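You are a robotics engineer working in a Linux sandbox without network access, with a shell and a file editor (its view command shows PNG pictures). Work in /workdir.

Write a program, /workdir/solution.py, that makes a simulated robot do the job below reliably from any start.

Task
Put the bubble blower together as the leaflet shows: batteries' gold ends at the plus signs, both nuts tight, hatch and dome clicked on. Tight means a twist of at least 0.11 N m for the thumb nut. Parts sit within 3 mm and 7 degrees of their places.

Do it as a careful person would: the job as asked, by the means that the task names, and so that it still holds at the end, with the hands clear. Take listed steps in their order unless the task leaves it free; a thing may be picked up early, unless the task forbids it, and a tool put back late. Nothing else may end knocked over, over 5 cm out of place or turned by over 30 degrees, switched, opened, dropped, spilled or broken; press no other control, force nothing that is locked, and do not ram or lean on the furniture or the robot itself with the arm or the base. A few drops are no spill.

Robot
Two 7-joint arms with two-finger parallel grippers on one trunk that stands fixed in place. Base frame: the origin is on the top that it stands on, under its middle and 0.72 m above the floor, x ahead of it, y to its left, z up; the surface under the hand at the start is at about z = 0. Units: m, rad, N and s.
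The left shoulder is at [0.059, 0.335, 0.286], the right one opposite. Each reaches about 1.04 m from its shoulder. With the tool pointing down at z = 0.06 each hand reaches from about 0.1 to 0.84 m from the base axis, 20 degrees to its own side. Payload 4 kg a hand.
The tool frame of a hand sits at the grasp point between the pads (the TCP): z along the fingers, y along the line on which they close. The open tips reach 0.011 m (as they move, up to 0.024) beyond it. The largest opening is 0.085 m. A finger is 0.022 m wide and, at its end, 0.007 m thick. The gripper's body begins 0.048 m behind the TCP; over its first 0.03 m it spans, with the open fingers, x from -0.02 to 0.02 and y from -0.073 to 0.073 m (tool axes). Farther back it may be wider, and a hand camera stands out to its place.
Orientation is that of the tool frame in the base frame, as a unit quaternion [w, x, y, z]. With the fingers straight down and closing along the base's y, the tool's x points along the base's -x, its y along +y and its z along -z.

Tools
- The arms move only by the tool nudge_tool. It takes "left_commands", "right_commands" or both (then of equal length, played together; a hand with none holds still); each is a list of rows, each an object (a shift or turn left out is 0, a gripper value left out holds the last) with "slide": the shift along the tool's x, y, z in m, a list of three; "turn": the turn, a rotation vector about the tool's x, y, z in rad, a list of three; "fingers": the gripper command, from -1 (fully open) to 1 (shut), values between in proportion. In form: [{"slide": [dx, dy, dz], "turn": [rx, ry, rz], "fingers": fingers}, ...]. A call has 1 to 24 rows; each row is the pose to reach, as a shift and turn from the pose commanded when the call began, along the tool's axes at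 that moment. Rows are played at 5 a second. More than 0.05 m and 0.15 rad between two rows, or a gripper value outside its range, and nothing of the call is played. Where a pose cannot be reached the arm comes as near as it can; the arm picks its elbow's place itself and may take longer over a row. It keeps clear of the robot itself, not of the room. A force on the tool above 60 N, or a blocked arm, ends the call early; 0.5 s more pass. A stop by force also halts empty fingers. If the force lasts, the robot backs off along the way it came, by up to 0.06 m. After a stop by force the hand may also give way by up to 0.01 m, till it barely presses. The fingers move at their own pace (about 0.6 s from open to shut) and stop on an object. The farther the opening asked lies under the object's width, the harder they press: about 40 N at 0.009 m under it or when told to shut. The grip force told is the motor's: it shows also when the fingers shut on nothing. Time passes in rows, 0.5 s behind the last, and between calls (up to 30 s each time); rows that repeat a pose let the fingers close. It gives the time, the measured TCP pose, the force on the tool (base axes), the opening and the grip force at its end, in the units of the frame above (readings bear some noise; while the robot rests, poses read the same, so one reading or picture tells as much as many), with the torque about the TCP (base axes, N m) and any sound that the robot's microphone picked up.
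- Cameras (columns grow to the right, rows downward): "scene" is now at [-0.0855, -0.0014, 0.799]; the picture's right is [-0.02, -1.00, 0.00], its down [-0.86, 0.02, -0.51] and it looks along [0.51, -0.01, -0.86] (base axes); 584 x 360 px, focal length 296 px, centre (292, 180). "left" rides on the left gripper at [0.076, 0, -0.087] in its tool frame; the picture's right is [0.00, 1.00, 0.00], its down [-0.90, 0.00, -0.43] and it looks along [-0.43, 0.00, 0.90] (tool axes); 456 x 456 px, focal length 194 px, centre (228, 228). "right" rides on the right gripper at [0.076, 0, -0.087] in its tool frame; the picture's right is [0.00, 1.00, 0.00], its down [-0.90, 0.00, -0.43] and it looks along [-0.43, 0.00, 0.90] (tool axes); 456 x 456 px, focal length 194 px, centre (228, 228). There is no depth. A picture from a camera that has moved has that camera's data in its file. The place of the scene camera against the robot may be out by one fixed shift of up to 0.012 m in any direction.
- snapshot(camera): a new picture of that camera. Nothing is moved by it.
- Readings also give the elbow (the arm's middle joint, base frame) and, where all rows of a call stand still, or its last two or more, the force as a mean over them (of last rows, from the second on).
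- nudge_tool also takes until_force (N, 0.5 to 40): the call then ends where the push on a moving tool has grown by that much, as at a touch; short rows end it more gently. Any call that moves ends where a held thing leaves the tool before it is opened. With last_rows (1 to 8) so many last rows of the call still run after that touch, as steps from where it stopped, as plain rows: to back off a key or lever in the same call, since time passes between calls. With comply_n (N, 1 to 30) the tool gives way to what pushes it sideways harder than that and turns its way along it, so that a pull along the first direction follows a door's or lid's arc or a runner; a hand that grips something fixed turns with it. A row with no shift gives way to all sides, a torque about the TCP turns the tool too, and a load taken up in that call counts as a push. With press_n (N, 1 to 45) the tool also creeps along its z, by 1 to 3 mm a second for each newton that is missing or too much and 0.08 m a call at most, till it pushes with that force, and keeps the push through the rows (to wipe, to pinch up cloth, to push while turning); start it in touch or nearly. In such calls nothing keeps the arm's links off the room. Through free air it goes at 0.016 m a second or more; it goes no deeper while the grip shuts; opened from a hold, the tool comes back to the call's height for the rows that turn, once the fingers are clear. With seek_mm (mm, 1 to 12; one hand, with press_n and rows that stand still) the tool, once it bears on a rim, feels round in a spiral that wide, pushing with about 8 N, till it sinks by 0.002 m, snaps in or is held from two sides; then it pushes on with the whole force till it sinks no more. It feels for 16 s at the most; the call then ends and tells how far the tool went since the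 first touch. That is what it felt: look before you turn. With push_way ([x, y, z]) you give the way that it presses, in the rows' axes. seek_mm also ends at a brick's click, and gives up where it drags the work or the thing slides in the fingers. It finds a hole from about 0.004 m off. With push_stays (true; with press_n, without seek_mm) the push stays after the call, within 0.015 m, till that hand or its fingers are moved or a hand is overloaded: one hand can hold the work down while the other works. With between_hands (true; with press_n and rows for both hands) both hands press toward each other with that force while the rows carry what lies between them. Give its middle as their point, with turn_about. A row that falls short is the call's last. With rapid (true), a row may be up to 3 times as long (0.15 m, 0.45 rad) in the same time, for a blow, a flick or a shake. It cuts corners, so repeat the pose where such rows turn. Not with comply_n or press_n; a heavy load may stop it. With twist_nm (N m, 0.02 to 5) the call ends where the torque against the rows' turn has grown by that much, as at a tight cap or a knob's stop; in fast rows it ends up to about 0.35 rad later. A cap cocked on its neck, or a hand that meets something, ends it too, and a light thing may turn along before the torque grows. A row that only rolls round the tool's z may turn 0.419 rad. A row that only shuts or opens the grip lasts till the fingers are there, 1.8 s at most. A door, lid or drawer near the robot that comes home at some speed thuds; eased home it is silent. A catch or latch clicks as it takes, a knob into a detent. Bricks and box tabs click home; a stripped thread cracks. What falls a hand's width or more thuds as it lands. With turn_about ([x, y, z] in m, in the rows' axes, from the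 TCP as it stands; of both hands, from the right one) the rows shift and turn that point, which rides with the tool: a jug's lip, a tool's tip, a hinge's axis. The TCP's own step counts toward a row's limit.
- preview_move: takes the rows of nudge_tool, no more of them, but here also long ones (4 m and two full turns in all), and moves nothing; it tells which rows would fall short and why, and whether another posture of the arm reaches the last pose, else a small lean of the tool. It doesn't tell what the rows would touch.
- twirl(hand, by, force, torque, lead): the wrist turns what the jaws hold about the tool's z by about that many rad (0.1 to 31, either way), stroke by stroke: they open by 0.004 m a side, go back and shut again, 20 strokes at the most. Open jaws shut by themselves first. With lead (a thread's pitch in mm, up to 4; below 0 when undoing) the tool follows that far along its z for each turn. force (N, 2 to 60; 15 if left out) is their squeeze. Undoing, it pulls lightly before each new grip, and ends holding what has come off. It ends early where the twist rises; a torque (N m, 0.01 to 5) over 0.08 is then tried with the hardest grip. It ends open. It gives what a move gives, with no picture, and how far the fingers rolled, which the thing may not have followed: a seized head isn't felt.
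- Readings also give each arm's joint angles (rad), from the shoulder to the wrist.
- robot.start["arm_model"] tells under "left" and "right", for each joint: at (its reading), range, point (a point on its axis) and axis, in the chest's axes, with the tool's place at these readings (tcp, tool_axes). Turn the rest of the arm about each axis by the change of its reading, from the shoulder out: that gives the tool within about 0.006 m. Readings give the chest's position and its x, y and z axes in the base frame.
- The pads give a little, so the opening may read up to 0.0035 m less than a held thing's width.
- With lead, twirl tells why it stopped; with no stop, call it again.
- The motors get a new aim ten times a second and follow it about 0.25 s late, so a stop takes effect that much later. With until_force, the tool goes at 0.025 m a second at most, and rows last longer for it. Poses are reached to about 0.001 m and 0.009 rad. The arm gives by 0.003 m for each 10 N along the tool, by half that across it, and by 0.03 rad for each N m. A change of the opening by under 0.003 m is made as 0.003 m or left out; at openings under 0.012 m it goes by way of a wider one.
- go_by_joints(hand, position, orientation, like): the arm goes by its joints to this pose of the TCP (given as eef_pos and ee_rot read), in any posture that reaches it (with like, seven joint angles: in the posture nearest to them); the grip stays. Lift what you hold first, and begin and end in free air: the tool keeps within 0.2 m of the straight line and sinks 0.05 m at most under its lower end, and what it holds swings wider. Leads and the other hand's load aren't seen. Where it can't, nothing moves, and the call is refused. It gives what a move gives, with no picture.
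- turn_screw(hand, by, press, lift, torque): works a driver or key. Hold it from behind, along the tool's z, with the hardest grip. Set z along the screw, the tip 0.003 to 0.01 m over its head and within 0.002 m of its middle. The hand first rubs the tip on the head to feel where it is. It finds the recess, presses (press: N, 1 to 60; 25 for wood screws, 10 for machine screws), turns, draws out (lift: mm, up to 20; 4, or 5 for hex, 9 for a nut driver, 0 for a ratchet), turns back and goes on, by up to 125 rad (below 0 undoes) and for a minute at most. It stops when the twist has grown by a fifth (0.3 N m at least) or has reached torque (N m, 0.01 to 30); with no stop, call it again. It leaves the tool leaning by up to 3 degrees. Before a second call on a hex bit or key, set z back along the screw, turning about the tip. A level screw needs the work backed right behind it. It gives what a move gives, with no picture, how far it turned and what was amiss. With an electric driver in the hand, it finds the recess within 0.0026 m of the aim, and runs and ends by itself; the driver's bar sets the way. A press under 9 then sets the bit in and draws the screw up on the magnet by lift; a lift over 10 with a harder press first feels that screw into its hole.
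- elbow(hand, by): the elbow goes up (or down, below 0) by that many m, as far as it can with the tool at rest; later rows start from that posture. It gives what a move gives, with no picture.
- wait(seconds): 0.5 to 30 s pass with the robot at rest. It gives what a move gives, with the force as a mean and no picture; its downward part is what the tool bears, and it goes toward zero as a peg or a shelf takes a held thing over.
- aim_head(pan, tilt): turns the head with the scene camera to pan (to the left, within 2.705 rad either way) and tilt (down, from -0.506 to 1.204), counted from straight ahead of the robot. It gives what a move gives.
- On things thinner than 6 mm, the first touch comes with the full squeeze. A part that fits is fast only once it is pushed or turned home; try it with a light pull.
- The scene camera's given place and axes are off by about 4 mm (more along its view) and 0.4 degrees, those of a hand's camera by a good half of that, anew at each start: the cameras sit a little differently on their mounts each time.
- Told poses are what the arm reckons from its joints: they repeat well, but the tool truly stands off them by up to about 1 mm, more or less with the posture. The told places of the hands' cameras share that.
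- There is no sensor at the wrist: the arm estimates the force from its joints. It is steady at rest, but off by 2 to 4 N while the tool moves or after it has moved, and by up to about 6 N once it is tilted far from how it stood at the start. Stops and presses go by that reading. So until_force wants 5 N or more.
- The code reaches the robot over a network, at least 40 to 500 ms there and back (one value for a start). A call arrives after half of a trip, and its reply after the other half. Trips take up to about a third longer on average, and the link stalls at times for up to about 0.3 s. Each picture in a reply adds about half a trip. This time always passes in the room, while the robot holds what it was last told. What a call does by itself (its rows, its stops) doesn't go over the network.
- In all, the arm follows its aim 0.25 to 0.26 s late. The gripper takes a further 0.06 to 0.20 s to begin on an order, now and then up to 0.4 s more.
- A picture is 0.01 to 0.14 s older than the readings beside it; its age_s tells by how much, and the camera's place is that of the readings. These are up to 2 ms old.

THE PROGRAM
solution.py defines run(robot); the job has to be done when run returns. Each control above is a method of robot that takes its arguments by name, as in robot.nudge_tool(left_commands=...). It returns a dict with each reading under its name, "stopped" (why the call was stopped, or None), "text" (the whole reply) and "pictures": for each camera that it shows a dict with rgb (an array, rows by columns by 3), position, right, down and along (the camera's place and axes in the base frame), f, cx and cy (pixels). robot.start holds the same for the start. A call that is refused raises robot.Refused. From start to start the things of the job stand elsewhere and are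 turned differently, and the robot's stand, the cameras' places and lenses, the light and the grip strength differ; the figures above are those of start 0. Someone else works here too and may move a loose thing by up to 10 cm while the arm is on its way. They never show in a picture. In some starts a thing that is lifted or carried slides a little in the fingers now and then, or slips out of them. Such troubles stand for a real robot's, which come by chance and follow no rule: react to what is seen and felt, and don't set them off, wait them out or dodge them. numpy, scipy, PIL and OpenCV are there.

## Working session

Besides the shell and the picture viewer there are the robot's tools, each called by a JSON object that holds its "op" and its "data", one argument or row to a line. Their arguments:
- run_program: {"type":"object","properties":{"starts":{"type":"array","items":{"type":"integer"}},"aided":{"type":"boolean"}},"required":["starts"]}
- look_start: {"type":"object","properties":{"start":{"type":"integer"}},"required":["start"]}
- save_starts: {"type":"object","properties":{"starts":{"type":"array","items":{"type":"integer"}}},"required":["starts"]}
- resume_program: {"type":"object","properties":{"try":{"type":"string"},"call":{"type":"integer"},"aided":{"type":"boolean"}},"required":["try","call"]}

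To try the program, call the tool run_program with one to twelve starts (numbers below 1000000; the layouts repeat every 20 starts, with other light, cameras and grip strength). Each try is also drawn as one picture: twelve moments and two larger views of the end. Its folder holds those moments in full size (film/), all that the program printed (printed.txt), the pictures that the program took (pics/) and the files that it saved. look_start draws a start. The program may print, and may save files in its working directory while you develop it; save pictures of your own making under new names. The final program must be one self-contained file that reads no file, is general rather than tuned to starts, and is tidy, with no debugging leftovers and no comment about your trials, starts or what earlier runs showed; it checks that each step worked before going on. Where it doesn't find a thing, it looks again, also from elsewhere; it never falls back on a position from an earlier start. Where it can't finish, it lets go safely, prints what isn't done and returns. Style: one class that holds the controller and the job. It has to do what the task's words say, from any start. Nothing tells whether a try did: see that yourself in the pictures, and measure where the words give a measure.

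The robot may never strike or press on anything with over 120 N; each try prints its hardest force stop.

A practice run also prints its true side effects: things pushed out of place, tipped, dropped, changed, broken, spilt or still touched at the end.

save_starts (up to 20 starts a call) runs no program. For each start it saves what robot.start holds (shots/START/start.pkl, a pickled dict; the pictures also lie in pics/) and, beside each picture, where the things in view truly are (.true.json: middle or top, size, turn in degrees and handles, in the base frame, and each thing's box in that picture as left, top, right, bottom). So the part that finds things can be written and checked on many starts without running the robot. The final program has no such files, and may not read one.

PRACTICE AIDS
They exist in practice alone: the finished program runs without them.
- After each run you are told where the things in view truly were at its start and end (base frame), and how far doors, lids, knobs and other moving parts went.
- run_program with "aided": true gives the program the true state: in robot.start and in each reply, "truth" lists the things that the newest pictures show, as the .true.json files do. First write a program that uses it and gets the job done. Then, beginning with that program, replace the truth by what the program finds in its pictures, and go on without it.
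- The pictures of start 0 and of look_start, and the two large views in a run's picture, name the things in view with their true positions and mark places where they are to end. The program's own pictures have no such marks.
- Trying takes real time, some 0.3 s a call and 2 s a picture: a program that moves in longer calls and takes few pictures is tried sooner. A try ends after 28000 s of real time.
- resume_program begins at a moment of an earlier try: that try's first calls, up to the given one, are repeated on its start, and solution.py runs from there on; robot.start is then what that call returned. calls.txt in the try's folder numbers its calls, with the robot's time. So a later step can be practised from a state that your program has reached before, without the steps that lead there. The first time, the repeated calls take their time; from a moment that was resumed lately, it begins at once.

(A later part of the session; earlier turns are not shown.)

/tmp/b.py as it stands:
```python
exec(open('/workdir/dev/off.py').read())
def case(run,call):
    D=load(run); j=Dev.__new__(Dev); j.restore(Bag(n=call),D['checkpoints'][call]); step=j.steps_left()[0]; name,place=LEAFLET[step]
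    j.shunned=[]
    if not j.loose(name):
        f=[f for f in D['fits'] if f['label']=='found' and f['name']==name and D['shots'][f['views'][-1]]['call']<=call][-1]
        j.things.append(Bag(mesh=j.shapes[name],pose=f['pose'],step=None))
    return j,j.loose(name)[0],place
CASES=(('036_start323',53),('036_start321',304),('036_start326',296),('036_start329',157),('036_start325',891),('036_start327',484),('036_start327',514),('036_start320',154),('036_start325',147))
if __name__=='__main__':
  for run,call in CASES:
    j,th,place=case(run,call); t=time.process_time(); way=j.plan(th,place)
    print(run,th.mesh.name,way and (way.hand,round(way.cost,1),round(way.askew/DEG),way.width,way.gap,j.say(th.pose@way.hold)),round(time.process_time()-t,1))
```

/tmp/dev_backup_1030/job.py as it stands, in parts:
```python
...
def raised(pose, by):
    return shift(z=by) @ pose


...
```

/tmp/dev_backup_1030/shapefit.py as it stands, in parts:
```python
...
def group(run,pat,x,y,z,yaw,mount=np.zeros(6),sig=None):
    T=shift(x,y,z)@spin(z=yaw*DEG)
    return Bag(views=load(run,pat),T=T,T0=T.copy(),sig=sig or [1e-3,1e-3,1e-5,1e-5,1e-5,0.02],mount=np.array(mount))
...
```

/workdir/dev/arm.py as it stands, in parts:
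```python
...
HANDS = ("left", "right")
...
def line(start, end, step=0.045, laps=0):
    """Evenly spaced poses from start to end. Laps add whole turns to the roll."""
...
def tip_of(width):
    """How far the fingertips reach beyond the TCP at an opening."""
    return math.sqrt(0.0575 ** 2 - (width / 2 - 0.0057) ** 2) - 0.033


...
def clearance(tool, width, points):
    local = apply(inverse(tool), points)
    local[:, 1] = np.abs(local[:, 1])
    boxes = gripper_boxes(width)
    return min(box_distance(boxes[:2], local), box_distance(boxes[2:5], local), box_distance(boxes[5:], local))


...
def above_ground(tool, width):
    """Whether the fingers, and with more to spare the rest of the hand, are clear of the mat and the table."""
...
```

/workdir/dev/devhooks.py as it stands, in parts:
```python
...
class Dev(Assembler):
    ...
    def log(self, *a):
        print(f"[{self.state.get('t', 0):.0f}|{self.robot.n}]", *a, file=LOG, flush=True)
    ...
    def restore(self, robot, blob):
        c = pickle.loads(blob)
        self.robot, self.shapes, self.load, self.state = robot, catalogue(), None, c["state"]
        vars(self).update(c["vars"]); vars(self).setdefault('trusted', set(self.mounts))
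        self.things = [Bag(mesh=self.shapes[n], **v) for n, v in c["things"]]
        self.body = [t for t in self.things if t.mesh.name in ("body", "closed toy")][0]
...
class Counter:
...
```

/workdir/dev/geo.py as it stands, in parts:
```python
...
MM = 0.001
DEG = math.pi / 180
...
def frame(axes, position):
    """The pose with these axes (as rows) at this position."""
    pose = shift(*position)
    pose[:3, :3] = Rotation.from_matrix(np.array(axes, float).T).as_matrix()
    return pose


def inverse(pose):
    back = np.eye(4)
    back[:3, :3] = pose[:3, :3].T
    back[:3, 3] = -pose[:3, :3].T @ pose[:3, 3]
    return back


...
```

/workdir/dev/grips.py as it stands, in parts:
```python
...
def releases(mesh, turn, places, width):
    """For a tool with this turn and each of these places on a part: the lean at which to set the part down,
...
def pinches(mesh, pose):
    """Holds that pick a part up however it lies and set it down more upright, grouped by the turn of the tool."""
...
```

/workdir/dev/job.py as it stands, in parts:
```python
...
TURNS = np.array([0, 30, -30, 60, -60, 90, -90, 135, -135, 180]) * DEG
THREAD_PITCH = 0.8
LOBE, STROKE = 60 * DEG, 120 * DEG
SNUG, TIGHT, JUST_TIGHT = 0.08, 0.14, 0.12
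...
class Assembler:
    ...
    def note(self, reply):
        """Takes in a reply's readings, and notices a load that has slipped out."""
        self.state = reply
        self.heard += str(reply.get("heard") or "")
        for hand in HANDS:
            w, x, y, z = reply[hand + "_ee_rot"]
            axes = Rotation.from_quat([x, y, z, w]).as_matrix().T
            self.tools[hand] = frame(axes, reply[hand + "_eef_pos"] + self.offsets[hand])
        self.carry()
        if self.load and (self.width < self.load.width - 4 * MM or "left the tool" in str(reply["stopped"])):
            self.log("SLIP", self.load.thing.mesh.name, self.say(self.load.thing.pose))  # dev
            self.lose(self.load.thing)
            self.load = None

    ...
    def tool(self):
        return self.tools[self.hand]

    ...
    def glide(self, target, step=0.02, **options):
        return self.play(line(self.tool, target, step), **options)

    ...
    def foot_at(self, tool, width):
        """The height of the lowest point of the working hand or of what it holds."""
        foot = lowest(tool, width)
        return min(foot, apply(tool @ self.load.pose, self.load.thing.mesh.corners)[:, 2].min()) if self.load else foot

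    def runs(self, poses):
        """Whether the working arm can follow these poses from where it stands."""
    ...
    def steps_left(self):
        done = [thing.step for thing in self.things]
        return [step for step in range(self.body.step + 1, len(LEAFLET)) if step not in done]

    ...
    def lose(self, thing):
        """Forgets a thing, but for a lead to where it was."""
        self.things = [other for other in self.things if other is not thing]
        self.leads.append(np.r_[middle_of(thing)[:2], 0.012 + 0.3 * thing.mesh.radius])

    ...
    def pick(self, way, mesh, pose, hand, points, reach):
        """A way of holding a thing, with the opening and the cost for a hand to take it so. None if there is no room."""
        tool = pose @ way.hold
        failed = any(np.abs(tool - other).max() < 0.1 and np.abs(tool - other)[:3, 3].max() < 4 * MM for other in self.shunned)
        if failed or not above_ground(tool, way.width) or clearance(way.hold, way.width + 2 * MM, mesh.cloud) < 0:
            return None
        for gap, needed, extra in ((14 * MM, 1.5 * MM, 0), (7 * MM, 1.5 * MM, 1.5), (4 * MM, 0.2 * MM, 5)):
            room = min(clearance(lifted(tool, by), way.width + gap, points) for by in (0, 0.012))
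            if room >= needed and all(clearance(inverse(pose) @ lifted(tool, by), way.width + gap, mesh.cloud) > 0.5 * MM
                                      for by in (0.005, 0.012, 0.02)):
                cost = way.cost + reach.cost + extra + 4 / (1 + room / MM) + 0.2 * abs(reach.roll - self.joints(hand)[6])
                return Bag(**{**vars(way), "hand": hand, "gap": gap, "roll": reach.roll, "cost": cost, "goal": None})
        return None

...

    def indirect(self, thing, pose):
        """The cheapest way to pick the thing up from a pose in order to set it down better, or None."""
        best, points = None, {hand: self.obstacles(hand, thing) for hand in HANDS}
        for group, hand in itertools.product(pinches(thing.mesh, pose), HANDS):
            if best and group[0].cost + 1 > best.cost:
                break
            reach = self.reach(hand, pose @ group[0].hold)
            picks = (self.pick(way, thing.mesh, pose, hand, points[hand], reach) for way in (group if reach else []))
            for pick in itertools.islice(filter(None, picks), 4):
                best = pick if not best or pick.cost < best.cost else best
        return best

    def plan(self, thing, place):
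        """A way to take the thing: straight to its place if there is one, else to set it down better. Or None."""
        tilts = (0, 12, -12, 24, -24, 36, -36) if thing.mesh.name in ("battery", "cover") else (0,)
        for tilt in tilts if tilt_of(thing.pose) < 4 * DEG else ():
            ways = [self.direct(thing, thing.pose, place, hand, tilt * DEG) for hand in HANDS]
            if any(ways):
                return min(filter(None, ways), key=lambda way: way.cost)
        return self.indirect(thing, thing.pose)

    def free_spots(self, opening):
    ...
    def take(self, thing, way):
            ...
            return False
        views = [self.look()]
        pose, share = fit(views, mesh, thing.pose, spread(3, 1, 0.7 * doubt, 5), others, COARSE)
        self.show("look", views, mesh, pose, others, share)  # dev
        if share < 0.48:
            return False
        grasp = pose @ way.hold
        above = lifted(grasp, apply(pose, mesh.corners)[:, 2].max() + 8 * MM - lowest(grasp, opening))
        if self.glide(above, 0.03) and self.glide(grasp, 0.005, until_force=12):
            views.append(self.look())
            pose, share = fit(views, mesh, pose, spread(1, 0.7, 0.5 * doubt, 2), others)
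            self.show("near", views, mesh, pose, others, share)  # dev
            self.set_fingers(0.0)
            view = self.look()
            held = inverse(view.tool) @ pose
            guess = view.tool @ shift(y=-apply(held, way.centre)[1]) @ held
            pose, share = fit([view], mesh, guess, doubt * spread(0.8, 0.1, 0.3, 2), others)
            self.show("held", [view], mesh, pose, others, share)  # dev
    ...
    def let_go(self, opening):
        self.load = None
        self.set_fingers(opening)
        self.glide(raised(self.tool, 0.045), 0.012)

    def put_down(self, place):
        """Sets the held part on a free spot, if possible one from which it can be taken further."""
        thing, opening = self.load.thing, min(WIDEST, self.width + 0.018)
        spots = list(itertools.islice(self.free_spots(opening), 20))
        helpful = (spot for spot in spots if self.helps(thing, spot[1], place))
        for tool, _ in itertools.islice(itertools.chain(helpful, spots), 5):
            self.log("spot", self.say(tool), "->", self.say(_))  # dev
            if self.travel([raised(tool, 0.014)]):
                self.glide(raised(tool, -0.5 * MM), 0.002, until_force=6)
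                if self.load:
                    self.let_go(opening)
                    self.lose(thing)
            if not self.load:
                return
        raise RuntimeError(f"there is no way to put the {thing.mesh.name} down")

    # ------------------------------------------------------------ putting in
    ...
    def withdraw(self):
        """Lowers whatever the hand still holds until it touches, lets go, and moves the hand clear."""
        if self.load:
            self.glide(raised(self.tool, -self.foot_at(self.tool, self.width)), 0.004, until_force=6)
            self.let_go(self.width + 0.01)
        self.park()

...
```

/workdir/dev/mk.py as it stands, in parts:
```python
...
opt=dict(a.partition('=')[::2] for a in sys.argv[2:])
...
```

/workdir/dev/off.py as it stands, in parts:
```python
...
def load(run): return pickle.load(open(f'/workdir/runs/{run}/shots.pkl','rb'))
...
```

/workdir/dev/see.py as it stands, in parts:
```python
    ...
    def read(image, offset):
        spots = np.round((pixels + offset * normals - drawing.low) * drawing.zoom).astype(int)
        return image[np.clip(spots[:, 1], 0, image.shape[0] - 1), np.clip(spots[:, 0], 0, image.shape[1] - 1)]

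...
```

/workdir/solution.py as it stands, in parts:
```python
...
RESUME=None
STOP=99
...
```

```bash
cd /workdir; cat dev/arm.py; cat dev/geo.py
```

```text
# ---------------------------------------------------------------- the arms and their grippers

HANDS = ("left", "right")
DOWN = np.diag([-1.0, 1.0, -1.0, 1.0])
EYE = shift(0.076, 0, -0.087) @ spin(y=-25.4 * DEG) @ spin(z=90 * DEG)  # a hand camera's told pose on its tool
WIDEST = 0.085
GIVE = 0.3 * MM  # how far the arm yields along the tool for each newton
LEAFLET_POINTS = np.array([(x, -0.205 - 0.5 * z, z) for x in np.arange(0.3, 0.77, 0.015) for z in np.arange(0, 0.29, 0.015)])
RIM_POINTS = np.vstack([np.linspace((*a, MAT_TOP), (*b, MAT_TOP), 250)
                        for a in MAT for b in ((MAT[0, 0], MAT[1, 1]), (MAT[1, 0], MAT[0, 1]))])


def upright(yaw, tilt=0.0):
    """The tool pointing down with its camera looking along yaw, and leaning that way by tilt."""
    return spin(z=yaw) @ spin(y=-tilt) @ DOWN


def viewpoint(point, distance, yaw, tilt):
    """The tool's pose that puts a point in the free upper part of its camera's picture."""
    pose = upright(yaw, tilt)
    return shift(*(point - apply(pose @ EYE, distance * unit(np.array([0, -0.35, 1]))))) @ pose


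def lifted(tool, by):
    """The tool raised in the plane of its pads."""
    way = [0, 0, 1] - tool[2, 1] * tool[:3, 1]
    return shift(*(by * way / way[2])) @ tool


def read_arm(model, chest):
    return Bag(rest=np.array(model["at"]), limits=np.array(model["range"]), points=apply(chest, model["point"]),
               axes=unit(np.array(model["axis"]) @ chest[:3, :3].T),
               tool=chest @ frame(model["tool_axes"], model["tcp"]))


def forward(arm, joints):
    """The tool's pose, and a point and the direction of each joint's axis."""
    pose, points, axes = np.eye(4), [], []
    for point, axis, angle in zip(arm.points, arm.axes, joints - arm.rest):
        points.append(pose[:3, :3] @ point + pose[:3, 3])
        axes.append(pose[:3, :3] @ axis)
        turn = spin(*(axis * angle))
        turn[:3, 3] = point - turn[:3, :3] @ point
        pose = pose @ turn
    return pose @ arm.tool, np.array(points), np.array(axes)


def follow(arm, joints, target, rounds=12):
    """The nearest joint angles that bring the tool to the target, and whether they do."""
    for _ in range(rounds):
        pose, points, axes = forward(arm, joints)
        error = np.r_[target[:3, 3] - pose[:3, 3], 0.3 * cv2.Rodrigues(target[:3, :3] @ pose[:3, :3].T)[0].ravel()]
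        if np.linalg.norm(error) < MM:
            return joints, True
        jacobian = np.vstack([np.cross(axes, pose[:3, 3] - points).T, 0.3 * axes.T])
        step = jacobian.T @ np.linalg.solve(jacobian @ jacobian.T + 2e-4 * np.eye(6), error)
        joints = joints + step * min(1, 0.5 / np.abs(step).max())
    return joints, False


def slack(arm, joints):
    """How far (rad) the joints are from their limits, elbow and wrist from straight, and the links from things."""
    points = forward(arm, joints)[1]
    links = np.linspace(points[[1, 3]], points[[3, 5]], 7).reshape(-1, 3)
    room = min(np.linalg.norm(links[:, None] - LEAFLET_POINTS[::3], axis=2).min(), links[:, 2].min())
    return min(*(joints - arm.limits[:, 0]), *(arm.limits[:, 1] - joints), joints[3] - 0.2, joints[5] - 0.08,
               10 * (room - 0.09))


def posture(arm, target):
    """The elbow-up joint angles for a pose of the tool, and their slack (below zero if out of reach)."""
    wrist = apply(target @ inverse(arm.tool), arm.points[5]) - arm.points[1]
    if np.linalg.norm(wrist) > np.linalg.norm(np.diff(arm.points[[1, 3, 5]], axis=0), axis=1).sum():
        return arm.rest, -1.0
    joints = np.array([0, 0.5, 0, 1.6, 0, 1.0, 0])
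    joints[0] = math.atan2(wrist[1], wrist[0]) * arm.axes[0, 2]
    pose, _, axes = forward(arm, joints)
    joints[6] = swing_and_roll(pose, target)[1] * np.sign(axes[6] @ pose[:3, 2])
    joints, reached = follow(arm, joints, target)
    joints[6] = wrap(joints[6])
    return joints, slack(arm, joints) if reached else -1.0


def swing_and_roll(start, end):
    """The turn from one pose to another, as a swing of the tool's z and a roll about it."""
    axis = np.cross(start[:3, 2], end[:3, 2])
    swing = unit(axis) * math.atan2(np.linalg.norm(axis), start[:3, 2] @ end[:3, 2])
    return swing, yaw_of(inverse(spin(*swing) @ start) @ end)


def line(start, end, step=0.045, laps=0):
    """Evenly spaced poses from start to end. Laps add whole turns to the roll."""
    swing, roll = swing_and_roll(start, end)
    roll += 2 * math.pi * laps
    way = end[:3, 3] - start[:3, 3]
    count = math.ceil(max(np.linalg.norm(way) / step, math.hypot(np.linalg.norm(swing), roll) / 0.135, 1))
    poses = []
    for share in np.arange(1, count + 1) / count:
        poses.append(spin(*(share * swing)) @ start @ spin(z=share * roll))
        poses[-1][:3, 3] = start[:3, 3] + share * way
    return poses


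def tip_of(width):
    """How far the fingertips reach beyond the TCP at an opening."""
    return math.sqrt(0.0575 ** 2 - (width / 2 - 0.0057) ** 2) - 0.033


def gripper_boxes(width):
    """Boxes (low and high corner, tool's frame) round one half of the hand; the other half mirrors them."""
    half, tip = width / 2 / MM, tip_of(width) / MM
    return MM * np.array([
        [(-11, half, tip - 38), (11, half + 8, tip)], [(-7.5, half, tip - 38), (7.5, half + 13.5, tip - 6)],
        [(-15, half - 1, tip - 60), (15, half + 18, tip - 36)], [(-15, half, -50), (15, half + 36, tip - 42)],
        [(-20, 0, -100), (20, 73, -48)], [(-54, 0, -125), (40, 40, -82)], [(40, 0, -130), (102, 18, -82)],
        [(-46, 0, -172), (88, 52, -125)], [(-48, 0, -360), (48, 48, -172)]])


def box_distance(boxes, points):
    """The least distance from the points to the boxes (0.03 at most), below zero if one lies inside."""
    near = points[((points > boxes[:, 0].min(0) - 0.03) & (points < boxes[:, 1].max(0) + 0.03)).all(1), None]
    beyond = np.maximum(boxes[:, 0] - near, near - boxes[:, 1])
    return (np.linalg.norm(np.maximum(beyond, 0), axis=2) + np.minimum(beyond.max(2), 0)).min(initial=0.03)


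def clearance(tool, width, points):
    local = apply(inverse(tool), points)
    local[:, 1] = np.abs(local[:, 1])
    boxes = gripper_boxes(width)
    return min(box_distance(boxes[:2], local), box_distance(boxes[2:5], local), box_distance(boxes[5:], local))


def lowest(tool, width):
    """The height of the hand's lowest point."""
    boxes = gripper_boxes(width)
    up = tool[2, :3] * [1, -np.sign(tool[2, 1]), 1]
    return tool[2, 3] + (boxes * up).min(1).sum(1).min()


def above_ground(tool, width):
    """Whether the fingers, and with more to spare the rest of the hand, are clear of the mat and the table."""
    boxes = gripper_boxes(width)
    corners = np.stack([boxes[:, ends, range(3)] for ends in itertools.product((0, 1), repeat=3)], 1)
    corners = apply(tool, np.hstack([corners, corners * [1, -1, 1]]))
    heights = (corners[..., 2] - MAT_TOP * inside(MAT, corners, -1.5 * MM)).min(1)
    return heights[:2].min() > 1.4 * MM and heights[2:].min() > 5 * MM


def tube(start, end, radius):
    """Points on a cylinder round a line."""
    length = np.linalg.norm(end - start)
    axes = np.linalg.svd((end - start)[None])[2]
    middles = np.linspace(start, end, 2 + int(length / 0.025))
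    return (middles[:, None] + ring(radius, 14) @ axes[1:]).reshape(-1, 3)


def gripper_mesh(width):
    """What the fingers and their links hide from the hand's own camera."""
    half, tip = width / 2 / MM, tip_of(width) / MM
    links = np.array([(half - 0.5, tip - 38), (8, -70), (8, -100), (75, -100), (75, -60), (half + 34, tip - 41),
                      (half + 14, tip - 37)])
    pad = np.array([(-11, -38), (11, -38), (11, -2), (9, 0), (-9, 0), (-11, -2)]) + [0, tip]
    solids = [block(30, 84, -100, -48, BLACK)]
    for side in (np.eye(4), spin(z=math.pi)):
        solids += [prism(pad, -half - 7.2, -half, SLATE, side @ spin(x=math.pi / 2)),
                   prism(rect(14, 6, 0, half + 10.2), tip - 38, tip - 6, BLACK, side),
                   prism(links, -14, 14, BLACK, side @ frame([(0, 1, 0), (0, 0, 1), (1, 0, 0)], (0, 0, 0)))]
    return build(solids)
import contextlib
import itertools
import math
from types import SimpleNamespace as Bag

import cv2
import numpy as np
from scipy import sparse
from scipy.spatial import ConvexHull, cKDTree
from scipy.spatial.transform import Rotation

MM = 0.001
DEG = math.pi / 180


# ---------------------------------------------------------------- poses (4 x 4 matrices, m)

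def shift(x=0.0, y=0.0, z=0.0):
    pose = np.eye(4)
    pose[:3, 3] = x, y, z
    return pose


def spin(x=0.0, y=0.0, z=0.0):
    """The turn by a rotation vector."""
    pose = np.eye(4)
    pose[:3, :3] = cv2.Rodrigues(np.array([x, y, z], float))[0]
    return pose


def raised(pose, by):
    return shift(z=by) @ pose


def frame(axes, position):
    """The pose with these axes (as rows) at this position."""
    pose = shift(*position)
    pose[:3, :3] = Rotation.from_matrix(np.array(axes, float).T).as_matrix()
    return pose


def inverse(pose):
    back = np.eye(4)
    back[:3, :3] = pose[:3, :3].T
    back[:3, 3] = -pose[:3, :3].T @ pose[:3, 3]
    return back


def apply(pose, points):
    return np.asarray(points, float) @ pose[:3, :3].T + pose[:3, 3]


def turn_of(pose):
    return Rotation.from_matrix(pose[:3, :3]).as_rotvec()


def step_of(pose):
    """A pose as six numbers: its shift and its rotation vector."""
    return np.r_[pose[:3, 3], turn_of(pose)]


def stepped(step):
    return shift(*step[:3]) @ spin(*step[3:])


def yaw_of(pose):
    return math.atan2(pose[1, 0] - pose[0, 1], pose[0, 0] + pose[1, 1])


def tilt_of(pose):
    return math.acos(min(1.0, max(-1.0, pose[2, 2])))


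def wrap(angle, period=2 * math.pi):
    return (angle + period / 2) % period - period / 2


def unit(vectors):
    return vectors / (np.linalg.norm(vectors, axis=-1, keepdims=True) + 1e-12)


# ---------------------------------------------------------------- solids (given in mm)

def ring(radius, count=24, x=0.0, y=0.0, phase=0.0):
    angles = phase + np.arange(count) * 2 * math.pi / count
    return np.column_stack([x + radius * np.cos(angles), y + radius * np.sin(angles)])


def rect(width, depth, x=0.0, y=0.0):
    return np.array([[-1, -1], [1, -1], [1, 1], [-1, 1]]) * [width / 2, depth / 2] + [x, y]


def grown(outline, by):
    """A counter-clockwise outline with each of its sides moved outward."""
    outline = np.asarray(outline, float)
    sides = unit(np.roll(outline, -1, 0) - outline)
    after = np.column_stack([sides[:, 1], -sides[:, 0]])
    before = np.roll(after, 1, 0)
    return outline + by * (after + before) / (1 + (after * before).sum(1))[:, None]


def sweep(outline, profile, paint, capped=True, place=None):
    """The solid made by running a profile of (outward offset, height) round an outline."""
    count = len(outline)
    corners = np.vstack([np.column_stack([grown(outline, by), np.full(count, z)]) for by, z in profile])
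    faces = [[k + i, k + (i + 1) % count, k + count + (i + 1) % count, k + count + i]
             for k in range(0, len(corners) - count, count) for i in range(count)]
    if capped:
        faces += [list(range(count))[::-1], list(range(len(corners) - count, len(corners)))]
    return corners if place is None else apply(place, corners), faces, paint


def prism(outline, low, high, paint, place=None):
    return sweep(outline, [(0, low), (0, high)], paint, place=place)


def patch(outline, height, paint, place=None):
    """A flat mark that lies on a face."""
    corners = np.column_stack([outline, np.full(len(outline), height + 0.05)])
    return corners if place is None else apply(place, corners), [list(range(len(outline)))], paint


def placed(solids, pose):
    """The solids moved to a pose (m)."""
    return [(apply(pose, points * MM) / MM, loops, paint) for points, loops, paint in solids]


def build(solids):
    """Joins solids into a mesh (m) with its faces' normals and paints, and its edges."""
    corners, faces, paints, count = [], [], [], 0
    for points, loops, paint in solids:
        corners.append(points * MM)
        faces += [np.array(loop) + count for loop in loops]
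        paints += [paint] * len(loops)
        count += len(points)
    corners = np.vstack(corners)
    sides = {}
    for k, face in enumerate(faces):
        for a, b in zip(face, np.roll(face, -1)):
            sides.setdefault((min(a, b), max(a, b)), []).append(k)
    edges = np.array([[a, b, owners[0], owners[-1]] for (a, b), owners in sides.items()])
    spans = np.array([np.cross(corners[f], np.roll(corners[f], -1, 0)).sum(0) for f in faces])
    normals, areas = unit(spans), np.linalg.norm(spans, axis=1) / 2
    bend = (normals[edges[:, 2]] * normals[edges[:, 3]]).sum(1)
    return Bag(corners=corners, faces=faces, normals=normals, areas=areas, paints=np.array(paints, float), edges=edges,
               first=np.array([f[0] for f in faces]), sharp=(bend < 0.8) | (edges[:, 2] == edges[:, 3]))


def cloud_of(mesh, spacing=2 * MM):
    """Points along all edges of a mesh and, more sparsely, on its broad level faces."""
    ends = mesh.corners[mesh.edges[:, :2]]
    points = [np.linspace(a, b, 2 + int(np.linalg.norm(b - a) / spacing)) for a, b in ends]
    for k in np.flatnonzero((mesh.normals[:, 2] > 0.99) & (mesh.areas > 50 * spacing ** 2)):
        face = mesh.corners[mesh.faces[k]]
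        outline = face[:, :2].astype(np.float32)
        grid = itertools.product(*(np.arange(low, high, 3 * spacing) for low, high in zip(outline.min(0), outline.max(0))))
        points += [[[x, y, face[0, 2]]] for x, y in grid if cv2.pointPolygonTest(outline, (float(x), float(y)), False) > 0]
    points = np.vstack(points)
    return points[np.unique(np.floor(points / spacing), axis=0, return_index=True)[1]]


def resting_faces(mesh):
    """The outward normals of the faces of a mesh's hull on which it stays lying."""
    centre = np.average([mesh.corners[face].mean(0) for face in mesh.faces], 0, mesh.areas)
    hull = ConvexHull(mesh.corners)
    normals, triangles = hull.equations[:, :3], mesh.corners[hull.simplices] - centre
    sides = (np.cross(triangles, np.roll(triangles, -1, 1)) * normals[:, None]).sum(2)
    return normals[(sides > -1e-9).all(1) | (sides < 1e-9).all(1)]
```

```bash
cd /workdir; cat dev/devhooks.py; cat dev/off.py; cat dev/mk.py; cat dev/head.py dev/tail.py; cat dev/lg.sh; grep -n "^def \|^[A-Z_]* =" dev/see.py dev/find.py
```

```text
import pickle, time, traceback, os
TRUE = {"body": "bubble blower body", "cover": "bubble blower cover", "switch": "toy switch", "speaker": "toy speaker", "motor": "toy motor", "nozzle": "bubble nozzle", "tank": "soap tank", "pump": "soap pump", "trigger": "toy trigger", "fan": "fan wheel", "small gear": "small gear", "large gear": "large gear", "battery": "battery", "nut": "thumb nut", "dome": "gold dome", "hatch": "battery hatch"}
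np.set_printoptions(suppress=True, linewidth=200, legacy="1.25")
LOG = open("log.txt", "w")

class Dev(Assembler):
    shots, fits, last_truth = [], [], []
    def log(self, *a):
        print(f"[{self.state.get('t', 0):.0f}|{self.robot.n}]", *a, file=LOG, flush=True)
    def extra(self):
        return {k: v for k, v in self.state.items() if not k.startswith(("left_", "right_", "chest", "head")) and k not in ("t", "text", "pictures", "truth", "stopped") and "joints allow" not in k}
    def say(self, T):
        return f"{(T[:3, 3] * 1000).round(1)} yaw {yaw_of(T if T[2, 2] > 0 else T @ DOWN) / DEG:.1f} tilt {tilt_of(T if T[2, 2] > 0 else T @ DOWN) / DEG:.1f}"
    def seen(self, view, reply):
        view.n = len(self.shots)
        self.last_truth = reply.get("truth") or []
        self.shots.append(dict(picture=reply["pictures"][self.hand], hand=self.hand, tool=view.tool, width=self.width, truth=reply.get("truth"), call=self.robot.n, mount=self.mounts.get(self.hand)))
    def truth(self, name):
        b = [t for t in self.last_truth if t["name"] == TRUE["body"]]
        if not b: return ""
        B = shift(*b[0]["centre"]) @ spin(z=b[0]["yaw"] * DEG) @ shift(*-self.shapes["body"].middle)
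        return [((apply(inverse(B), t["centre"]) * 1000).round(1).tolist(), round(wrap(t["yaw"] - b[0]["yaw"], 360)), t["tilt"]) for t in self.last_truth if t["name"] == TRUE[name]]
    def show(self, label, views, mesh, pose, others, *extra):
        self.log("  ", label, mesh.name, f"#{views[-1].n if views else None}/{len(views)}", self.say(pose), *[round(e, 2) if isinstance(e, float) else e for e in extra])
        self.fits.append(dict(label=label, views=[v.n for v in views], name=mesh.name, pose=pose, others=[(getattr(m, 'name', None), p) for m, p in others], extra=extra))
    def found(self, find, finds, views):
        c = middle_of(find)
        T = [t for v in views for t in self.shots[v.n]["truth"] or [] if t["name"] == TRUE[find.mesh.name]]
        t = min(T, key=lambda t: np.linalg.norm(c - t["centre"]), default=None)
        rest = sorted(((round(f.score), round(tilt_of(f.pose) / DEG)) for f in finds if f.mesh is find.mesh and f is not find and np.linalg.norm(middle_of(f) - c) < 0.015 and differ(f.mesh, f.pose, find.pose) > 0.4), reverse=True)[:2]
        self.show("found", best_views(views, c, 0.02), find.mesh, find.pose, self.others(find), find.share, round(find.score), rest, find.step, t and f"err {((c - t['centre']) * 1000).round(1)} true tilt {t['tilt']} yaw {t['yaw']}")
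    def trace(self):
        traceback.print_exc(file=LOG)
    def snap(self):
        keep = {k: v for k, v in vars(self).items() if k not in ("robot", "shapes", "things", "body", "load", "state", "checkpoints", "shots", "fits", "work")}
        return pickle.dumps(dict(things=[(t.mesh.name, {k: v for k, v in vars(t).items() if k != 'mesh'}) for t in self.things], vars=keep, state={k: v for k, v in self.state.items() if k != "pictures"}))
    def restore(self, robot, blob):
        c = pickle.loads(blob)
        self.robot, self.shapes, self.load, self.state = robot, catalogue(), None, c["state"]
        vars(self).update(c["vars"]); vars(self).setdefault('trusted', set(self.mounts))
        self.things = [Bag(mesh=self.shapes[n], **v) for n, v in c["things"]]
        self.body = [t for t in self.things if t.mesh.name in ("body", "closed toy")][0]
    def checkpoint(self, step):
        self.checkpoints[self.robot.n] = self.snap()
        self.log("CHECKPOINT", step, LEAFLET[step][0], "cpu", round(time.process_time()))
        if step >= STOP: raise SystemExit
        pass
    def save(self):
        pickle.dump(dict(shots=self.shots, fits=self.fits, checkpoints=self.checkpoints), open("shots.pkl", "wb"))
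    dropped = set()
    def approach(self, goal):
        step = self.steps_left()[0]
        if DROP and step not in self.dropped:
            self.dropped.add(step)
            rng = np.random.default_rng([step, DROP[0], int(abs(self.robot.start["pictures"]["left"]["rgb"].sum())) if not RESUME else 0])
            if rng.random() < DROP[1] and (not DROP[2] or step in DROP[2]):
                load = self.load
                tool = raised(self.body.pose @ goal, max(0.056 - goal[2, 3], 0.024)) @ inverse(load.pose)
                back = (self.tool - tool)[:3, 3] * [1, 1, 0]
                spot = shift(*(unit(back) * rng.uniform(-0.02, 0.09) + [*rng.normal(0, 0.01, 2), 0])) @ tool
                if self.travel([spot]):
                    self.log("DROP", load.thing.mesh.name, self.say(inverse(self.body.pose) @ load.thing.pose))
                    self.load = None
                    self.set_fingers(load.width + 0.008)
                    self.play([self.tool] * 2)
                    self.load = load
                    self.set_fingers(0.0)
        return Assembler.approach(self, goal)
    if QUICK:
      def run_down(self, place=None):
        self.load = None
        return True
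      tighten = run_down

class Counter:
    def __init__(self, robot, n=0): self.r, self.n, self.start, self.Refused = robot, n, robot.start, robot.Refused
    def __getattr__(self, k):
        def call(**kw):
            r = getattr(self.r, k)(**kw); self.n += 1
            for key in r:
                if "sound" in key or "heard" in key: print(f"[{r.get('t', 0):.0f}|{self.n}] SOUND", k, key, r[key], file=LOG, flush=True)
            return r
        return call

def run(robot):
    t0, c0 = time.time(), time.process_time()
    try:
        if RESUME:
            job = Dev.__new__(Dev); job.checkpoints = {}
            job.restore(Counter(robot, RESUME[1]), RESUME[2])
            job.work = lambda: (job.assemble(), job.centre_trigger())
        else:
            job = Dev(Counter(robot)); job.checkpoints = {}
        if EXPERIMENT: job.work = lambda: experiment(job)
        job.run()
        end = "end"
    except SystemExit:
        end = "halted"
    except Exception as e:
        traceback.print_exc(file=LOG); end = repr(e)
    LOG.flush()
    job.save()
    print(end, "sim", round(job.state["t"]), "wall", round(time.time() - t0), "cpu", round(time.process_time() - c0))
"""offline access to checkpoints"""
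import sys, pickle, os, numpy as np, time
os.chdir('/tmp')
mods=[m for m in ('geo','shapes','see','find','arm','grips','job') if os.path.exists(f'/workdir/dev/{m}.py')]
DROP=None;QUICK=False;RESUME=None;STOP=99;EXPERIMENT=False
for m in mods+['devhooks']: exec(compile(open(f'/workdir/dev/{m}.py').read(),f'/workdir/dev/{m}.py','exec'))
LOG=sys.stdout
sys.path.insert(0,'/workdir/dev')
from util import bright, crop, sheet
SH=catalogue()
def load(run): return pickle.load(open(f'/workdir/runs/{run}/shots.pkl','rb'))
def job_at(run,call):
    j=Dev.__new__(Dev); j.restore(Bag(n=call),load(run)['checkpoints'][call]); return j
def view_of(s):
    v=make_view(s['picture'], s['mount'] if s['mount'] is not None else np.eye(4)); v.tool=s['tool']; v.rgb=s['picture']['rgb'].astype(np.float32); v.screens=[(gripper_mesh(s['width']),s['tool']),(FIXTURES,np.eye(4))]; return v
def tile(v, mesh, pose, others=(), label='', size=380, r=None, at=None, gain=1.4):
    c=project(v, apply(pose,mesh.corners)); mid=(c.min(0)+c.max(0))/2 if at is None else project(v,apply(pose,np.array(at)*MM))
    r=r or min(228,max(30,(c.max(0)-c.min(0)).max()*0.7))
    im=crop(bright(np.clip(v.rgb,0,255),gain),mid,r,size).copy()
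    m=edge_marks(v,mesh,pose,others); _,px,_=place_marks(v,m,pose)
    for p in (px-mid)*size/(2*r)+size/2: cv2.circle(im,(int(round(p[0]*4)),int(round(p[1]*4))),4,(255,0,255),-1,cv2.LINE_AA,2)
    cv2.putText(im,label,(3,14),0,0.45,(255,0,0),1); return im
def getfit(D,n,lab):
    f=[f for f in D['fits'] if f['views'] and f['views'][-1]==n and f['label']==lab][0]
    return view_of(D['shots'][n]), SH[f['name']], f['pose'], [(SH[a],p) for a,p in f['others'] if a]
def truth_of(D, idx=None):
    """union of the truth over shots -> list of (name, entry)"""
    out=[]
    for s in (D['shots'] if idx is None else [D['shots'][i] for i in idx]):
        for t in s['truth'] or []:
            n=[k for k,v in TRUE.items() if v==t['name']]
            if n and not any(m==n[0] and (m not in('nut','battery') or np.linalg.norm(np.subtract(u['centre'],t['centre']))<0.012) for m,u in out): out.append((n[0],t))
    return out
def true_pose(n,t): return shift(*t["centre"][:2], t["foot_top_z"][0]) @ spin(z=t["yaw"] * DEG) @ shift(*-SH[n].middle[:2])
"""mk.py dev [truth] [resume=RUN:CALL] [stop=N] [exp=FILE]   |   mk.py final"""
import sys, pickle, re, os
os.chdir('/workdir')
mods=[m for m in ('geo','shapes','see','find','arm','grips','job') if os.path.exists(f'dev/{m}.py')]
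src=''.join(open(f'dev/{m}.py').read() for m in mods)
opt=dict(a.partition('=')[::2] for a in sys.argv[2:])
if sys.argv[1]=='final':
    src=''.join(l for l in src.splitlines(True) if not l.rstrip().endswith('# dev'))
    src=open('dev/head.py').read()+src+open('dev/tail.py').read()
else:
    res=None
    if 'resume' in opt:
        run,call=opt['resume'].split(':'); res=(run,int(call),max((k,v) for k,v in pickle.load(open(f'runs/{run}/shots.pkl','rb'))['checkpoints'].items() if k<=int(call))[1])
    d=opt.get('drop'); d=d and d.split(':'); d=d and (int(d[0]),float(d[1]),[int(x) for x in d[2:]])
    src+=f"\nDROP={d!r}\nQUICK={'quick' in opt}\nRESUME={res!r}\nSTOP={opt.get('stop',99)}\nEXPERIMENT={'exp' in opt}\n"+open('dev/devhooks.py').read()
    if 'exp' in opt: src+=open(opt['exp']).read()
compile(src,'solution.py','exec')
open('solution.py','w').write(src); print(len(src.splitlines()),'lines')
"""Puts the bubble blower together as its leaflet shows.

Things are found and measured by matching meshes of them to the pictures of the hand cameras. Each part is taken,
measured again in the fingers and beside the body, put in with a force stop and checked from two sides. A part that
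has been moved, has slipped out or lies askew is looked for, set upright and taken anew.
"""


def run(robot):
    Assembler(robot).run()
#!/bin/bash
# lg.sh RUN [pattern]
grep -E "${2:-.}" /workdir/runs/$1/log.txt | sed 's/; the commanded pose.*//; s/stopped stopped in/STOP/; s/the force on the tool changed by as much as was asked/force/; s/np.float64//g; s/  */ /g' | cut -c1-${3:-190}
dev/see.py:5:OPPONENT = np.array([[1 / 3, 1 / 3, 1 / 3], [0.9, -0.9, 0.0], [0.45, 0.45, -0.9]])
dev/see.py:8:def told_pose(picture):
dev/see.py:12:def make_view(picture, mount):
dev/see.py:25:def to_pixels(view, points):
dev/see.py:30:def project(view, points):
dev/see.py:34:def cast(view, pixels, height):
dev/see.py:42:def look_up(image, pixels):
dev/see.py:47:def clipped(polygon, near=0.01):
dev/see.py:58:def render(view, things, zoom=2, whole=False):
dev/see.py:99:def edge_marks(view, mesh, pose, others=(), spacing=2.0):
dev/see.py:139:def place_marks(view, marks, pose):
dev/see.py:148:def edge_profiles(view, marks, pixels, normals, reach):
dev/see.py:160:def edge_peaks(view, marks, pose, reach):
dev/see.py:174:def soft_match(peaks, moved, blur):
dev/see.py:181:def solve_step(blocks, stiffness, error, blurs):
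dev/see.py:195:COARSE = ((8, (4.0, 3.0, 2.0)), (4, (1.6, 1.1, 0.8)), (2, (0.7, 0.6)))
dev/see.py:196:FINE = COARSE[1:]
dev/see.py:197:WIDE = ((14, (7.0, 5.5, 4.0)), COARSE[0], *COARSE)
dev/see.py:200:def spread(across, up, tilt, yaw):
dev/see.py:205:def share_matched(blocks, step):
dev/see.py:211:def fit(views, mesh, guess, sigmas, others=(), rounds=FINE):
dev/see.py:225:def rough_mount(views, mesh, guess, others):
dev/see.py:237:def fit_mount(views, mesh, guess, others):
dev/see.py:257:def apart(view, mesh, one, other):
dev/find.py:5:MAT_TOP = 0.006
dev/find.py:6:MAT = np.array([[0.07, -0.205], [0.97, 0.145]])
dev/find.py:7:BENCH = np.array([[0.0, -0.27], [1.02, 0.39]])
dev/find.py:8:STAND = np.array([(-205, 0), (-350, 268), (-402, 0)])
dev/find.py:9:FIXTURES = build([prism(STAND, 308, 732, WHITE, frame([(0, 1, 0), (0, 0, 1), (1, 0, 0)], (0, 0, 0))),
dev/find.py:12:BEARINGS = 8
dev/find.py:13:FACE_WORTH = 0.12
dev/find.py:14:EDGE_TOLL = 0.45
dev/find.py:17:def inside(box, points, margin=0.0):
dev/find.py:21:def widen(mask, pixels):
dev/find.py:25:def is_grey(paint):
dev/find.py:29:def likeness(view, paint, pixels=...):
dev/find.py:41:def measure(view):
dev/find.py:60:def explain(view, known):
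dev/find.py:74:def sample(view, image, points):
dev/find.py:83:def chart(views, images, grid):
dev/find.py:89:def level_grid(height):
dev/find.py:95:def relief_of(known):
dev/find.py:104:def height_at(relief, points):
dev/find.py:109:def disc(radius):
dev/find.py:113:def evidence(view, mesh):
dev/find.py:124:def likely_spots(views, mesh, relief, count):
dev/find.py:137:def sphere(count):
dev/find.py:144:def facing(way):
dev/find.py:150:def face_marks(view, mesh, pose, others=(), zoom=1):
dev/find.py:159:def aspects_of(mesh, count=70):
dev/find.py:176:def attitudes(mesh):
dev/find.py:188:def righted(mesh, pose):
dev/find.py:198:def features(view, mesh, spot, axes, half):
dev/find.py:212:def search(views, mesh, spot, ceiling, count=6):
dev/find.py:247:def differ(mesh, one, other):
dev/find.py:253:def paint_likeness(view, mesh, pose, others):
dev/find.py:261:def judge(views, mesh, pose, others):
dev/find.py:276:def paint_share(views, mesh, pose, others):
dev/find.py:283:def best_views(views, point, radius, count=4, least=0.0):
dev/find.py:292:def settled(mesh, pose, ground):
dev/find.py:300:def rested(mesh, pose):
dev/find.py:308:def refine(views, mesh, guess, relief, others):
dev/find.py:323:def locate(views, mesh, spot, relief, others):
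dev/find.py:334:def stencil(outline, mesh, yaw, border):
dev/find.py:342:def locate_shell(views, mesh, heights):
```

```bash
cd /workdir; mkdir -p dev/bak2; cp dev/*.py dev/bak2/; python - <<'E'
import re
def sub(f,a,b):
    s=open(f).read(); assert s.count(a)==1,(f,a,s.count(a)); open(f,'w').write(s.replace(a,b))
open('dev/grips.py','a').write('''

def nips_along(mesh, turn):
    """The holds with one turn of the tool (the part's frame) on what of the part lies nearest to the hand."""
    x, y, z = (mesh.cloud @ turn).T
    ways = []
    for depth, aside in itertools.product(np.array([12, 9, 6, 4]) * MM, np.array([0, 7, -7]) * MM):
        tips = z.min() + depth
        middle = x[z < tips].mean() + aside
        deep, shallow = [y[(np.abs(x - middle) < 11 * MM) & (z < tips - back)] for back in (0, 2 * MM)]
        if len(shallow) > 5 and 5 * MM < np.ptp(deep) < min(np.ptp(shallow) + 1.2 * MM, 0.07):
            width, centre = np.ptp(deep), turn @ [middle, (deep.min() + deep.max()) / 2, tips]
            place = centre - tip_of(width) * turn[:, 2]
            _, (left,), (cost,) = releases(mesh, turn, place[None], width)
            ways.append(Bag(hold=frame(turn.T, place), width=width, centre=centre, askew=left,
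                            cost=0.3 * cost + 0.04 / depth + abs(aside) / (5 * MM)))
    return sorted(ways, key=lambda way: way.cost)


def nips(mesh, pose):
    """Holds on whatever sticks up of a part that lies where no pinch has room, grouped by the turn of the tool."""
    tools = itertools.starmap(upright, itertools.product(np.arange(0, 360, 15) * DEG, np.array([0, 25, -25]) * DEG))
    groups = [nips_along(mesh, (inverse(pose) @ tool)[:3, :3]) for tool in tools]
    return sorted(filter(None, groups), key=lambda group: group[0].cost)
''')
J='dev/job.py'
sub(J,'''(self.width < self.load.width - 4 * MM or "left''','''(self.width < 2 * MM or "left''')
sub(J,'''        if failed or not above_ground(tool, way.width) or clearance(way.hold, way.width + 2 * MM, mesh.cloud) < 0:
            return None
        for gap, needed, extra in ((14 * MM, 1.5 * MM, 0), (7 * MM, 1.5 * MM, 1.5), (4 * MM, 0.2 * MM, 5)):
''','''        if (failed or not above_ground(tool, way.width) or clearance(way.hold, way.width + 2 * MM, mesh.cloud) < 0
                or clearance(tool, way.width, points) < -0.5 * MM):
            return None
        for gap, needed, extra in APPROACHES:
''')
sub(J,'''THREAD_PITCH = 0.8
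''','''APPROACHES = [(14 * MM, 1.5 * MM, 0), (7 * MM, 1.5 * MM, 1.5), (4 * MM, 0.2 * MM, 5), (3 * MM, -1 * MM, 12)]  # gap, room, cost
THREAD_PITCH = 0.8
''')
sub(J,'''    def indirect(self, thing, pose):
        """The cheapest way to pick the thing up from a pose in order to set it down better, or None."""''','''    def indirect(self, thing, pose, grips=pinches):
        """The cheapest way to pick the thing up from a pose in order to set it down better, or None."""''')
sub(J,"itertools.product(pinches(thing.mesh, pose), HANDS)","itertools.product(grips(thing.mesh, pose), HANDS)")
sub(J,"        return self.indirect(thing, thing.pose)\n","        return self.indirect(thing, thing.pose) or self.indirect(thing, thing.pose, nips)\n")
sub(J,'''        if self.glide(above, 0.03) and self.glide(grasp, 0.005, until_force=12):
''','''        can_lift = self.runs(line(self.tool, grasp) + line(grasp, raised(grasp, 0.06), 0.02))
        if can_lift and self.glide(above, 0.03) and self.glide(grasp, 0.005, until_force=12):
''')
sub(J,'''    def put_down(self, place):
        """Sets the held part on a free spot, if possible one from which it can be taken further."""
''','''    def set_down(self, by, opening):
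        """Lowers the held part by this much or until it touches, and lets go of it."""
        thing = self.load.thing
        self.glide(raised(self.tool, -by), 0.002, until_force=6)
        if self.load:
            self.let_go(opening)
            self.lose(thing)

    def put_down(self, place):
        """Sets the held part on a free spot, if possible one from which it can be taken further; else where it is."""
''')
sub(J,'''                self.glide(raised(tool, -0.5 * MM), 0.002, until_force=6)
                if self.load:
                    self.let_go(opening)
                    self.lose(thing)
            if not self.load:
                return
        raise RuntimeError(f"there is no way to put the {thing.mesh.name} down")
''','''                self.set_down(self.tool[2, 3] - tool[2, 3] + 0.5 * MM, opening)
            if not self.load:
                return
        self.set_down(self.foot_at(self.tool, self.width), self.load.opening)
''')
sub(J,'''            self.glide(raised(self.tool, -self.foot_at(self.tool, self.width)), 0.004, until_force=6)
            self.let_go(self.width + 0.01)
''','''            self.set_down(self.foot_at(self.tool, self.width), self.load.opening)
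''')
E
cd /tmp && python /tmp/b.py
```

```text
036_start323 switch ('right', 44.3, 90, 0.024100000000000003, 0.004, '[518.6  91.   40.7] yaw -176.3 tilt 15.0') 1.5
036_start321 large gear ('right', 17.0, 90, 0.025476261209080576, 0.014, '[517.7  43.1  47.1] yaw -60.0 tilt 25.0') 10.5
036_start326 small gear ('right', 22.1, 0, 0.010782947842459978, 0.004, '[479.6  38.   53.5] yaw -105.0 tilt 25.0') 9.9
036_start329 speaker ('right', 16.0, 90, 0.03104666698387143, 0.014, '[593.6  52.6  45.3] yaw -90.0 tilt 0.0') 7.8
036_start325 hatch ('left', 15.4, 90, 0.051391219826379717, 0.014, '[505.6 117.   35.4] yaw 90.0 tilt 25.0') 3.1
036_start327 small gear ('left', 12.2, 0, 0.011548318274480251, 0.014, '[525.7 -30.   48.3] yaw 165.0 tilt 25.0') 7.6
036_start327 small gear ('right', 16.0, 0, 0.01090566883619919, 0.007, '[530.5 -19.1  50.7] yaw 165.0 tilt 25.0') 6.9
036_start320 tank ('left', 9.2, 0, 0.032, 0.014, '[578.1 122.1  48.6] yaw 164.5 tilt 30.0') 0.3
036_start325 speaker ('right', 42.6, 90, 0.02, 0.004, '[507.6  15.3  42.8] yaw -65.2 tilt 15.0') 5.5
```

```bash
cd /workdir; python - <<'E'
def sub(f,a,b):
    s=open(f).read(); assert s.count(a)==1,(f,a,s.count(a)); open(f,'w').write(s.replace(a,b))
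sub('dev/mk.py',"""        run,call=opt['resume'].split(':'); res=(run,int(call),max((k,v) for k,v in pickle.load(open(f'runs/{run}/shots.pkl','rb'))['checkpoints'].items() if k<=int(call))[1])
""","""        res=[]
        for one in opt['resume'].split(','):
            run,call=one.split(':'); res.append((run,int(call),max((k,v) for k,v in pickle.load(open(f'runs/{run}/shots.pkl','rb'))['checkpoints'].items() if k<=int(call))[1]))
""")
sub('dev/mk.py',"STOP={opt.get('stop',99)}","STOP={opt.get('stop',99)}\\nMORE={opt.get('more',99)}")
sub('dev/devhooks.py',"""            job.restore(Counter(robot, RESUME[1]), RESUME[2])
""","""            one = min(RESUME, key=lambda one: abs(pickle.loads(one[2])["state"]["t"] - robot.start["t"]) + 1000 * sum(np.linalg.norm(np.subtract(pickle.loads(one[2])["state"][h + "_eef_pos"], robot.start[h + "_eef_pos"])) for h in HANDS))
            job.restore(Counter(robot, one[1]), one[2])
            job.log("RESUMED", one[:2])
            globals()["STOP"] = min(STOP, job.steps_left()[0] + MORE)
""")
E
for r in 321 326 329 325 327 323 320; do echo "--- $r"; dev/lg.sh 036_start$r "CHECKPOINT|DROP|==|found" | tail -60 | grep -B6 -m1 -A3 "== .* None"; done
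```

```text
--- 321
[387|283] CHECKPOINT 9 large gear cpu 93
[387|283] == large gear ('right', 2.9, 'direct', 0.014, '[340.5 196.2 32. ] yaw -139.1 tilt 0.0')
[399|292] DROP large gear [-8.1 27.9 55.5] yaw 149.8 tilt 0.1
[402|295] CHECKPOINT 9 large gear cpu 93
[408|304] found large gear #111/4 [531.2 21.1 25.3] yaw -40.0 tilt 44.4 0.7 173 [(118, 43), (86, 153)] None err [ 0.2 -0.5 -0.7] true tilt 136 yaw 102.0
[408|304] CHECKPOINT 9 large gear cpu 97
[408|304] == large gear None
[408|304] CHECKPOINT 9 large gear cpu 128
[444|313] found large gear #115/4 [531.3 21. 25.4] yaw -40.2 tilt 44.4 0.7 173 [(126, 44), (111, 160)] None err [ 0.4 -0.6 -0.7] true tilt 136 yaw 102.0
[444|313] CHECKPOINT 9 large gear cpu 133
--- 326
[416|275] CHECKPOINT 8 small gear cpu 80
[416|275] == small gear ('right', 2.6, 'direct', 0.014, '[189.6 185. 32. ] yaw -151.3 tilt 0.0')
[428|284] DROP small gear [36.9 20.5 56.2] yaw -90.0 tilt 0.2
[432|287] CHECKPOINT 8 small gear cpu 80
[439|296] found small gear #105/4 [475.9 28. 22.9] yaw -107.7 tilt 61.1 0.68 98 [(55, 62), (42, 116)] None err [ 0.4 -0.6 -0.2] true tilt 120 yaw 15.0
[439|296] CHECKPOINT 8 small gear cpu 84
[439|296] == small gear None
[439|296] CHECKPOINT 8 small gear cpu 113
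[476|305] found small gear #109/4 [475.7 27.6 22.7] yaw 70.7 tilt 61.1 0.72 106 [(42, 86), (41, 62)] None err [ 0.4 -0.9 -0.4] true tilt 120 yaw 15.0
[476|305] CHECKPOINT 8 small gear cpu 117
--- 329
[218|136] CHECKPOINT 1 speaker cpu 53
[218|136] == speaker ('right', 2.8, 'direct', 0.014, '[225.1 96.3 43.7] yaw -105.9 tilt 0.0')
[234|145] DROP speaker [-44.7 19. 56.6] yaw 60.1 tilt 0.3
[237|148] CHECKPOINT 1 speaker cpu 54
[246|157] found speaker #63/2 [586.6 51.1 21.7] yaw -129.3 tilt 89.2 0.56 106 [(98, 90), (98, 90)] None err [-0.1 1.5 -0.5] true tilt 90 yaw 136.0
[246|157] CHECKPOINT 1 speaker cpu 56
[246|157] == speaker None
[246|157] CHECKPOINT 1 speaker cpu 79
[281|166] found speaker #68/4 [587. 51.4 21.5] yaw 40.4 tilt 89.8 0.53 88 [(83, 90), (83, 90)] None err [ 0.2 2. -0.5] true tilt 90 yaw 136.0
[281|166] CHECKPOINT 1 speaker cpu 82
--- 325
[1235|870] CHECKPOINT 16 hatch cpu 201
[1235|870] == hatch ('left', 2.1, 'direct', 0.014, '[199.2 -41.7 39. ] yaw 107.9 tilt 0.0')
[1250|879] DROP hatch [-40.4 -25.8 54.1] yaw 0.1 tilt 0.4
[1254|882] CHECKPOINT 16 hatch cpu 202
[1262|891] found hatch #307/4 [510.1 84.9 25.5] yaw 12.0 tilt 0.0 0.79 686 [(579, 1), (576, 2)] None None
[1262|891] CHECKPOINT 16 hatch cpu 208
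[1262|891] == hatch None
[1262|891] CHECKPOINT 16 hatch cpu 216
[1283|900] found hatch #311/4 [510.2 84.8 25.5] yaw 12.0 tilt 0.0 0.79 727 [(623, 1), (623, 1)] None None
[1283|900] CHECKPOINT 16 hatch cpu 223
--- 327
[702|484] found small gear #172/4 [510.6 -28.2 22.7] yaw -173.4 tilt 61.1 0.68 108 [(37, 115), (36, 116)] None err [ 1.1 0.3 -0.4] true tilt 120 yaw -112.0
[702|484] CHECKPOINT 8 small gear cpu 111
[702|484] == small gear ('right', 27.1, 'PINCH to 0', 0.014, '[518. -38.8 41.4] yaw -162.9 tilt 42.4')
[737|496] CHECKPOINT 8 small gear cpu 117
[746|505] found small gear #179/4 [514.4 -14. 22.9] yaw 164.0 tilt 61.0 0.74 127 [(52, 115), (41, 115)] None err [-0.2 -1.2 -0.3] true tilt 120 yaw -95.0
[746|505] CHECKPOINT 8 small gear cpu 123
[746|505] == small gear None
[746|505] CHECKPOINT 8 small gear cpu 143
[780|514] found small gear #183/4 [514.2 -13.9 23.2] yaw -15.6 tilt 61.1 0.73 118 [(39, 116), (30, 119)] None err [-0.4 -1.1 0. ] true tilt 120 yaw -95.0
[780|514] CHECKPOINT 8 small gear cpu 147
--- 323
[43|31] CHECKPOINT 0 switch cpu 48
[43|31] == switch ('right', 3.7, 'direct', 0.014, '[122.8 215.5 36.5] yaw 114.1 tilt 0.0')
[88|41] DROP switch [-52. 52.5 54.7] yaw -179.9 tilt 0.2
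[92|44] CHECKPOINT 0 switch cpu 52
[100|53] found switch #19/2 [530.9 79.9 20.8] yaw -130.2 tilt 89.4 0.77 148 [(123, 91), (107, 90)] None err [ 1.1 0.9 -0.1] true tilt 90 yaw 5.0
[100|53] CHECKPOINT 0 switch cpu 54
[100|53] == switch None
[100|53] CHECKPOINT 0 switch cpu 54
[109|62] found switch #24/4 [531.2 79.8 20.8] yaw 139.3 tilt 88.4 0.76 131 [(120, 89), (96, 92)] None err [ 1.3 0.8 -0.5] true tilt 90 yaw 5.0
[109|62] CHECKPOINT 0 switch cpu 57
--- 320
```

```bash
cd /workdir; python dev/mk.py dev quick resume=036_start321:304,036_start326:296,036_start329:157,036_start325:891,036_start327:514,036_start323:53,036_start320:154 more=1; ls runs | tail -12
```

```text
2209 lines
035_start304
035_start308
035_start310
035_start313
036_start320
036_start321
036_start322
036_start323
036_start325
036_start326
036_start327
036_start329
```

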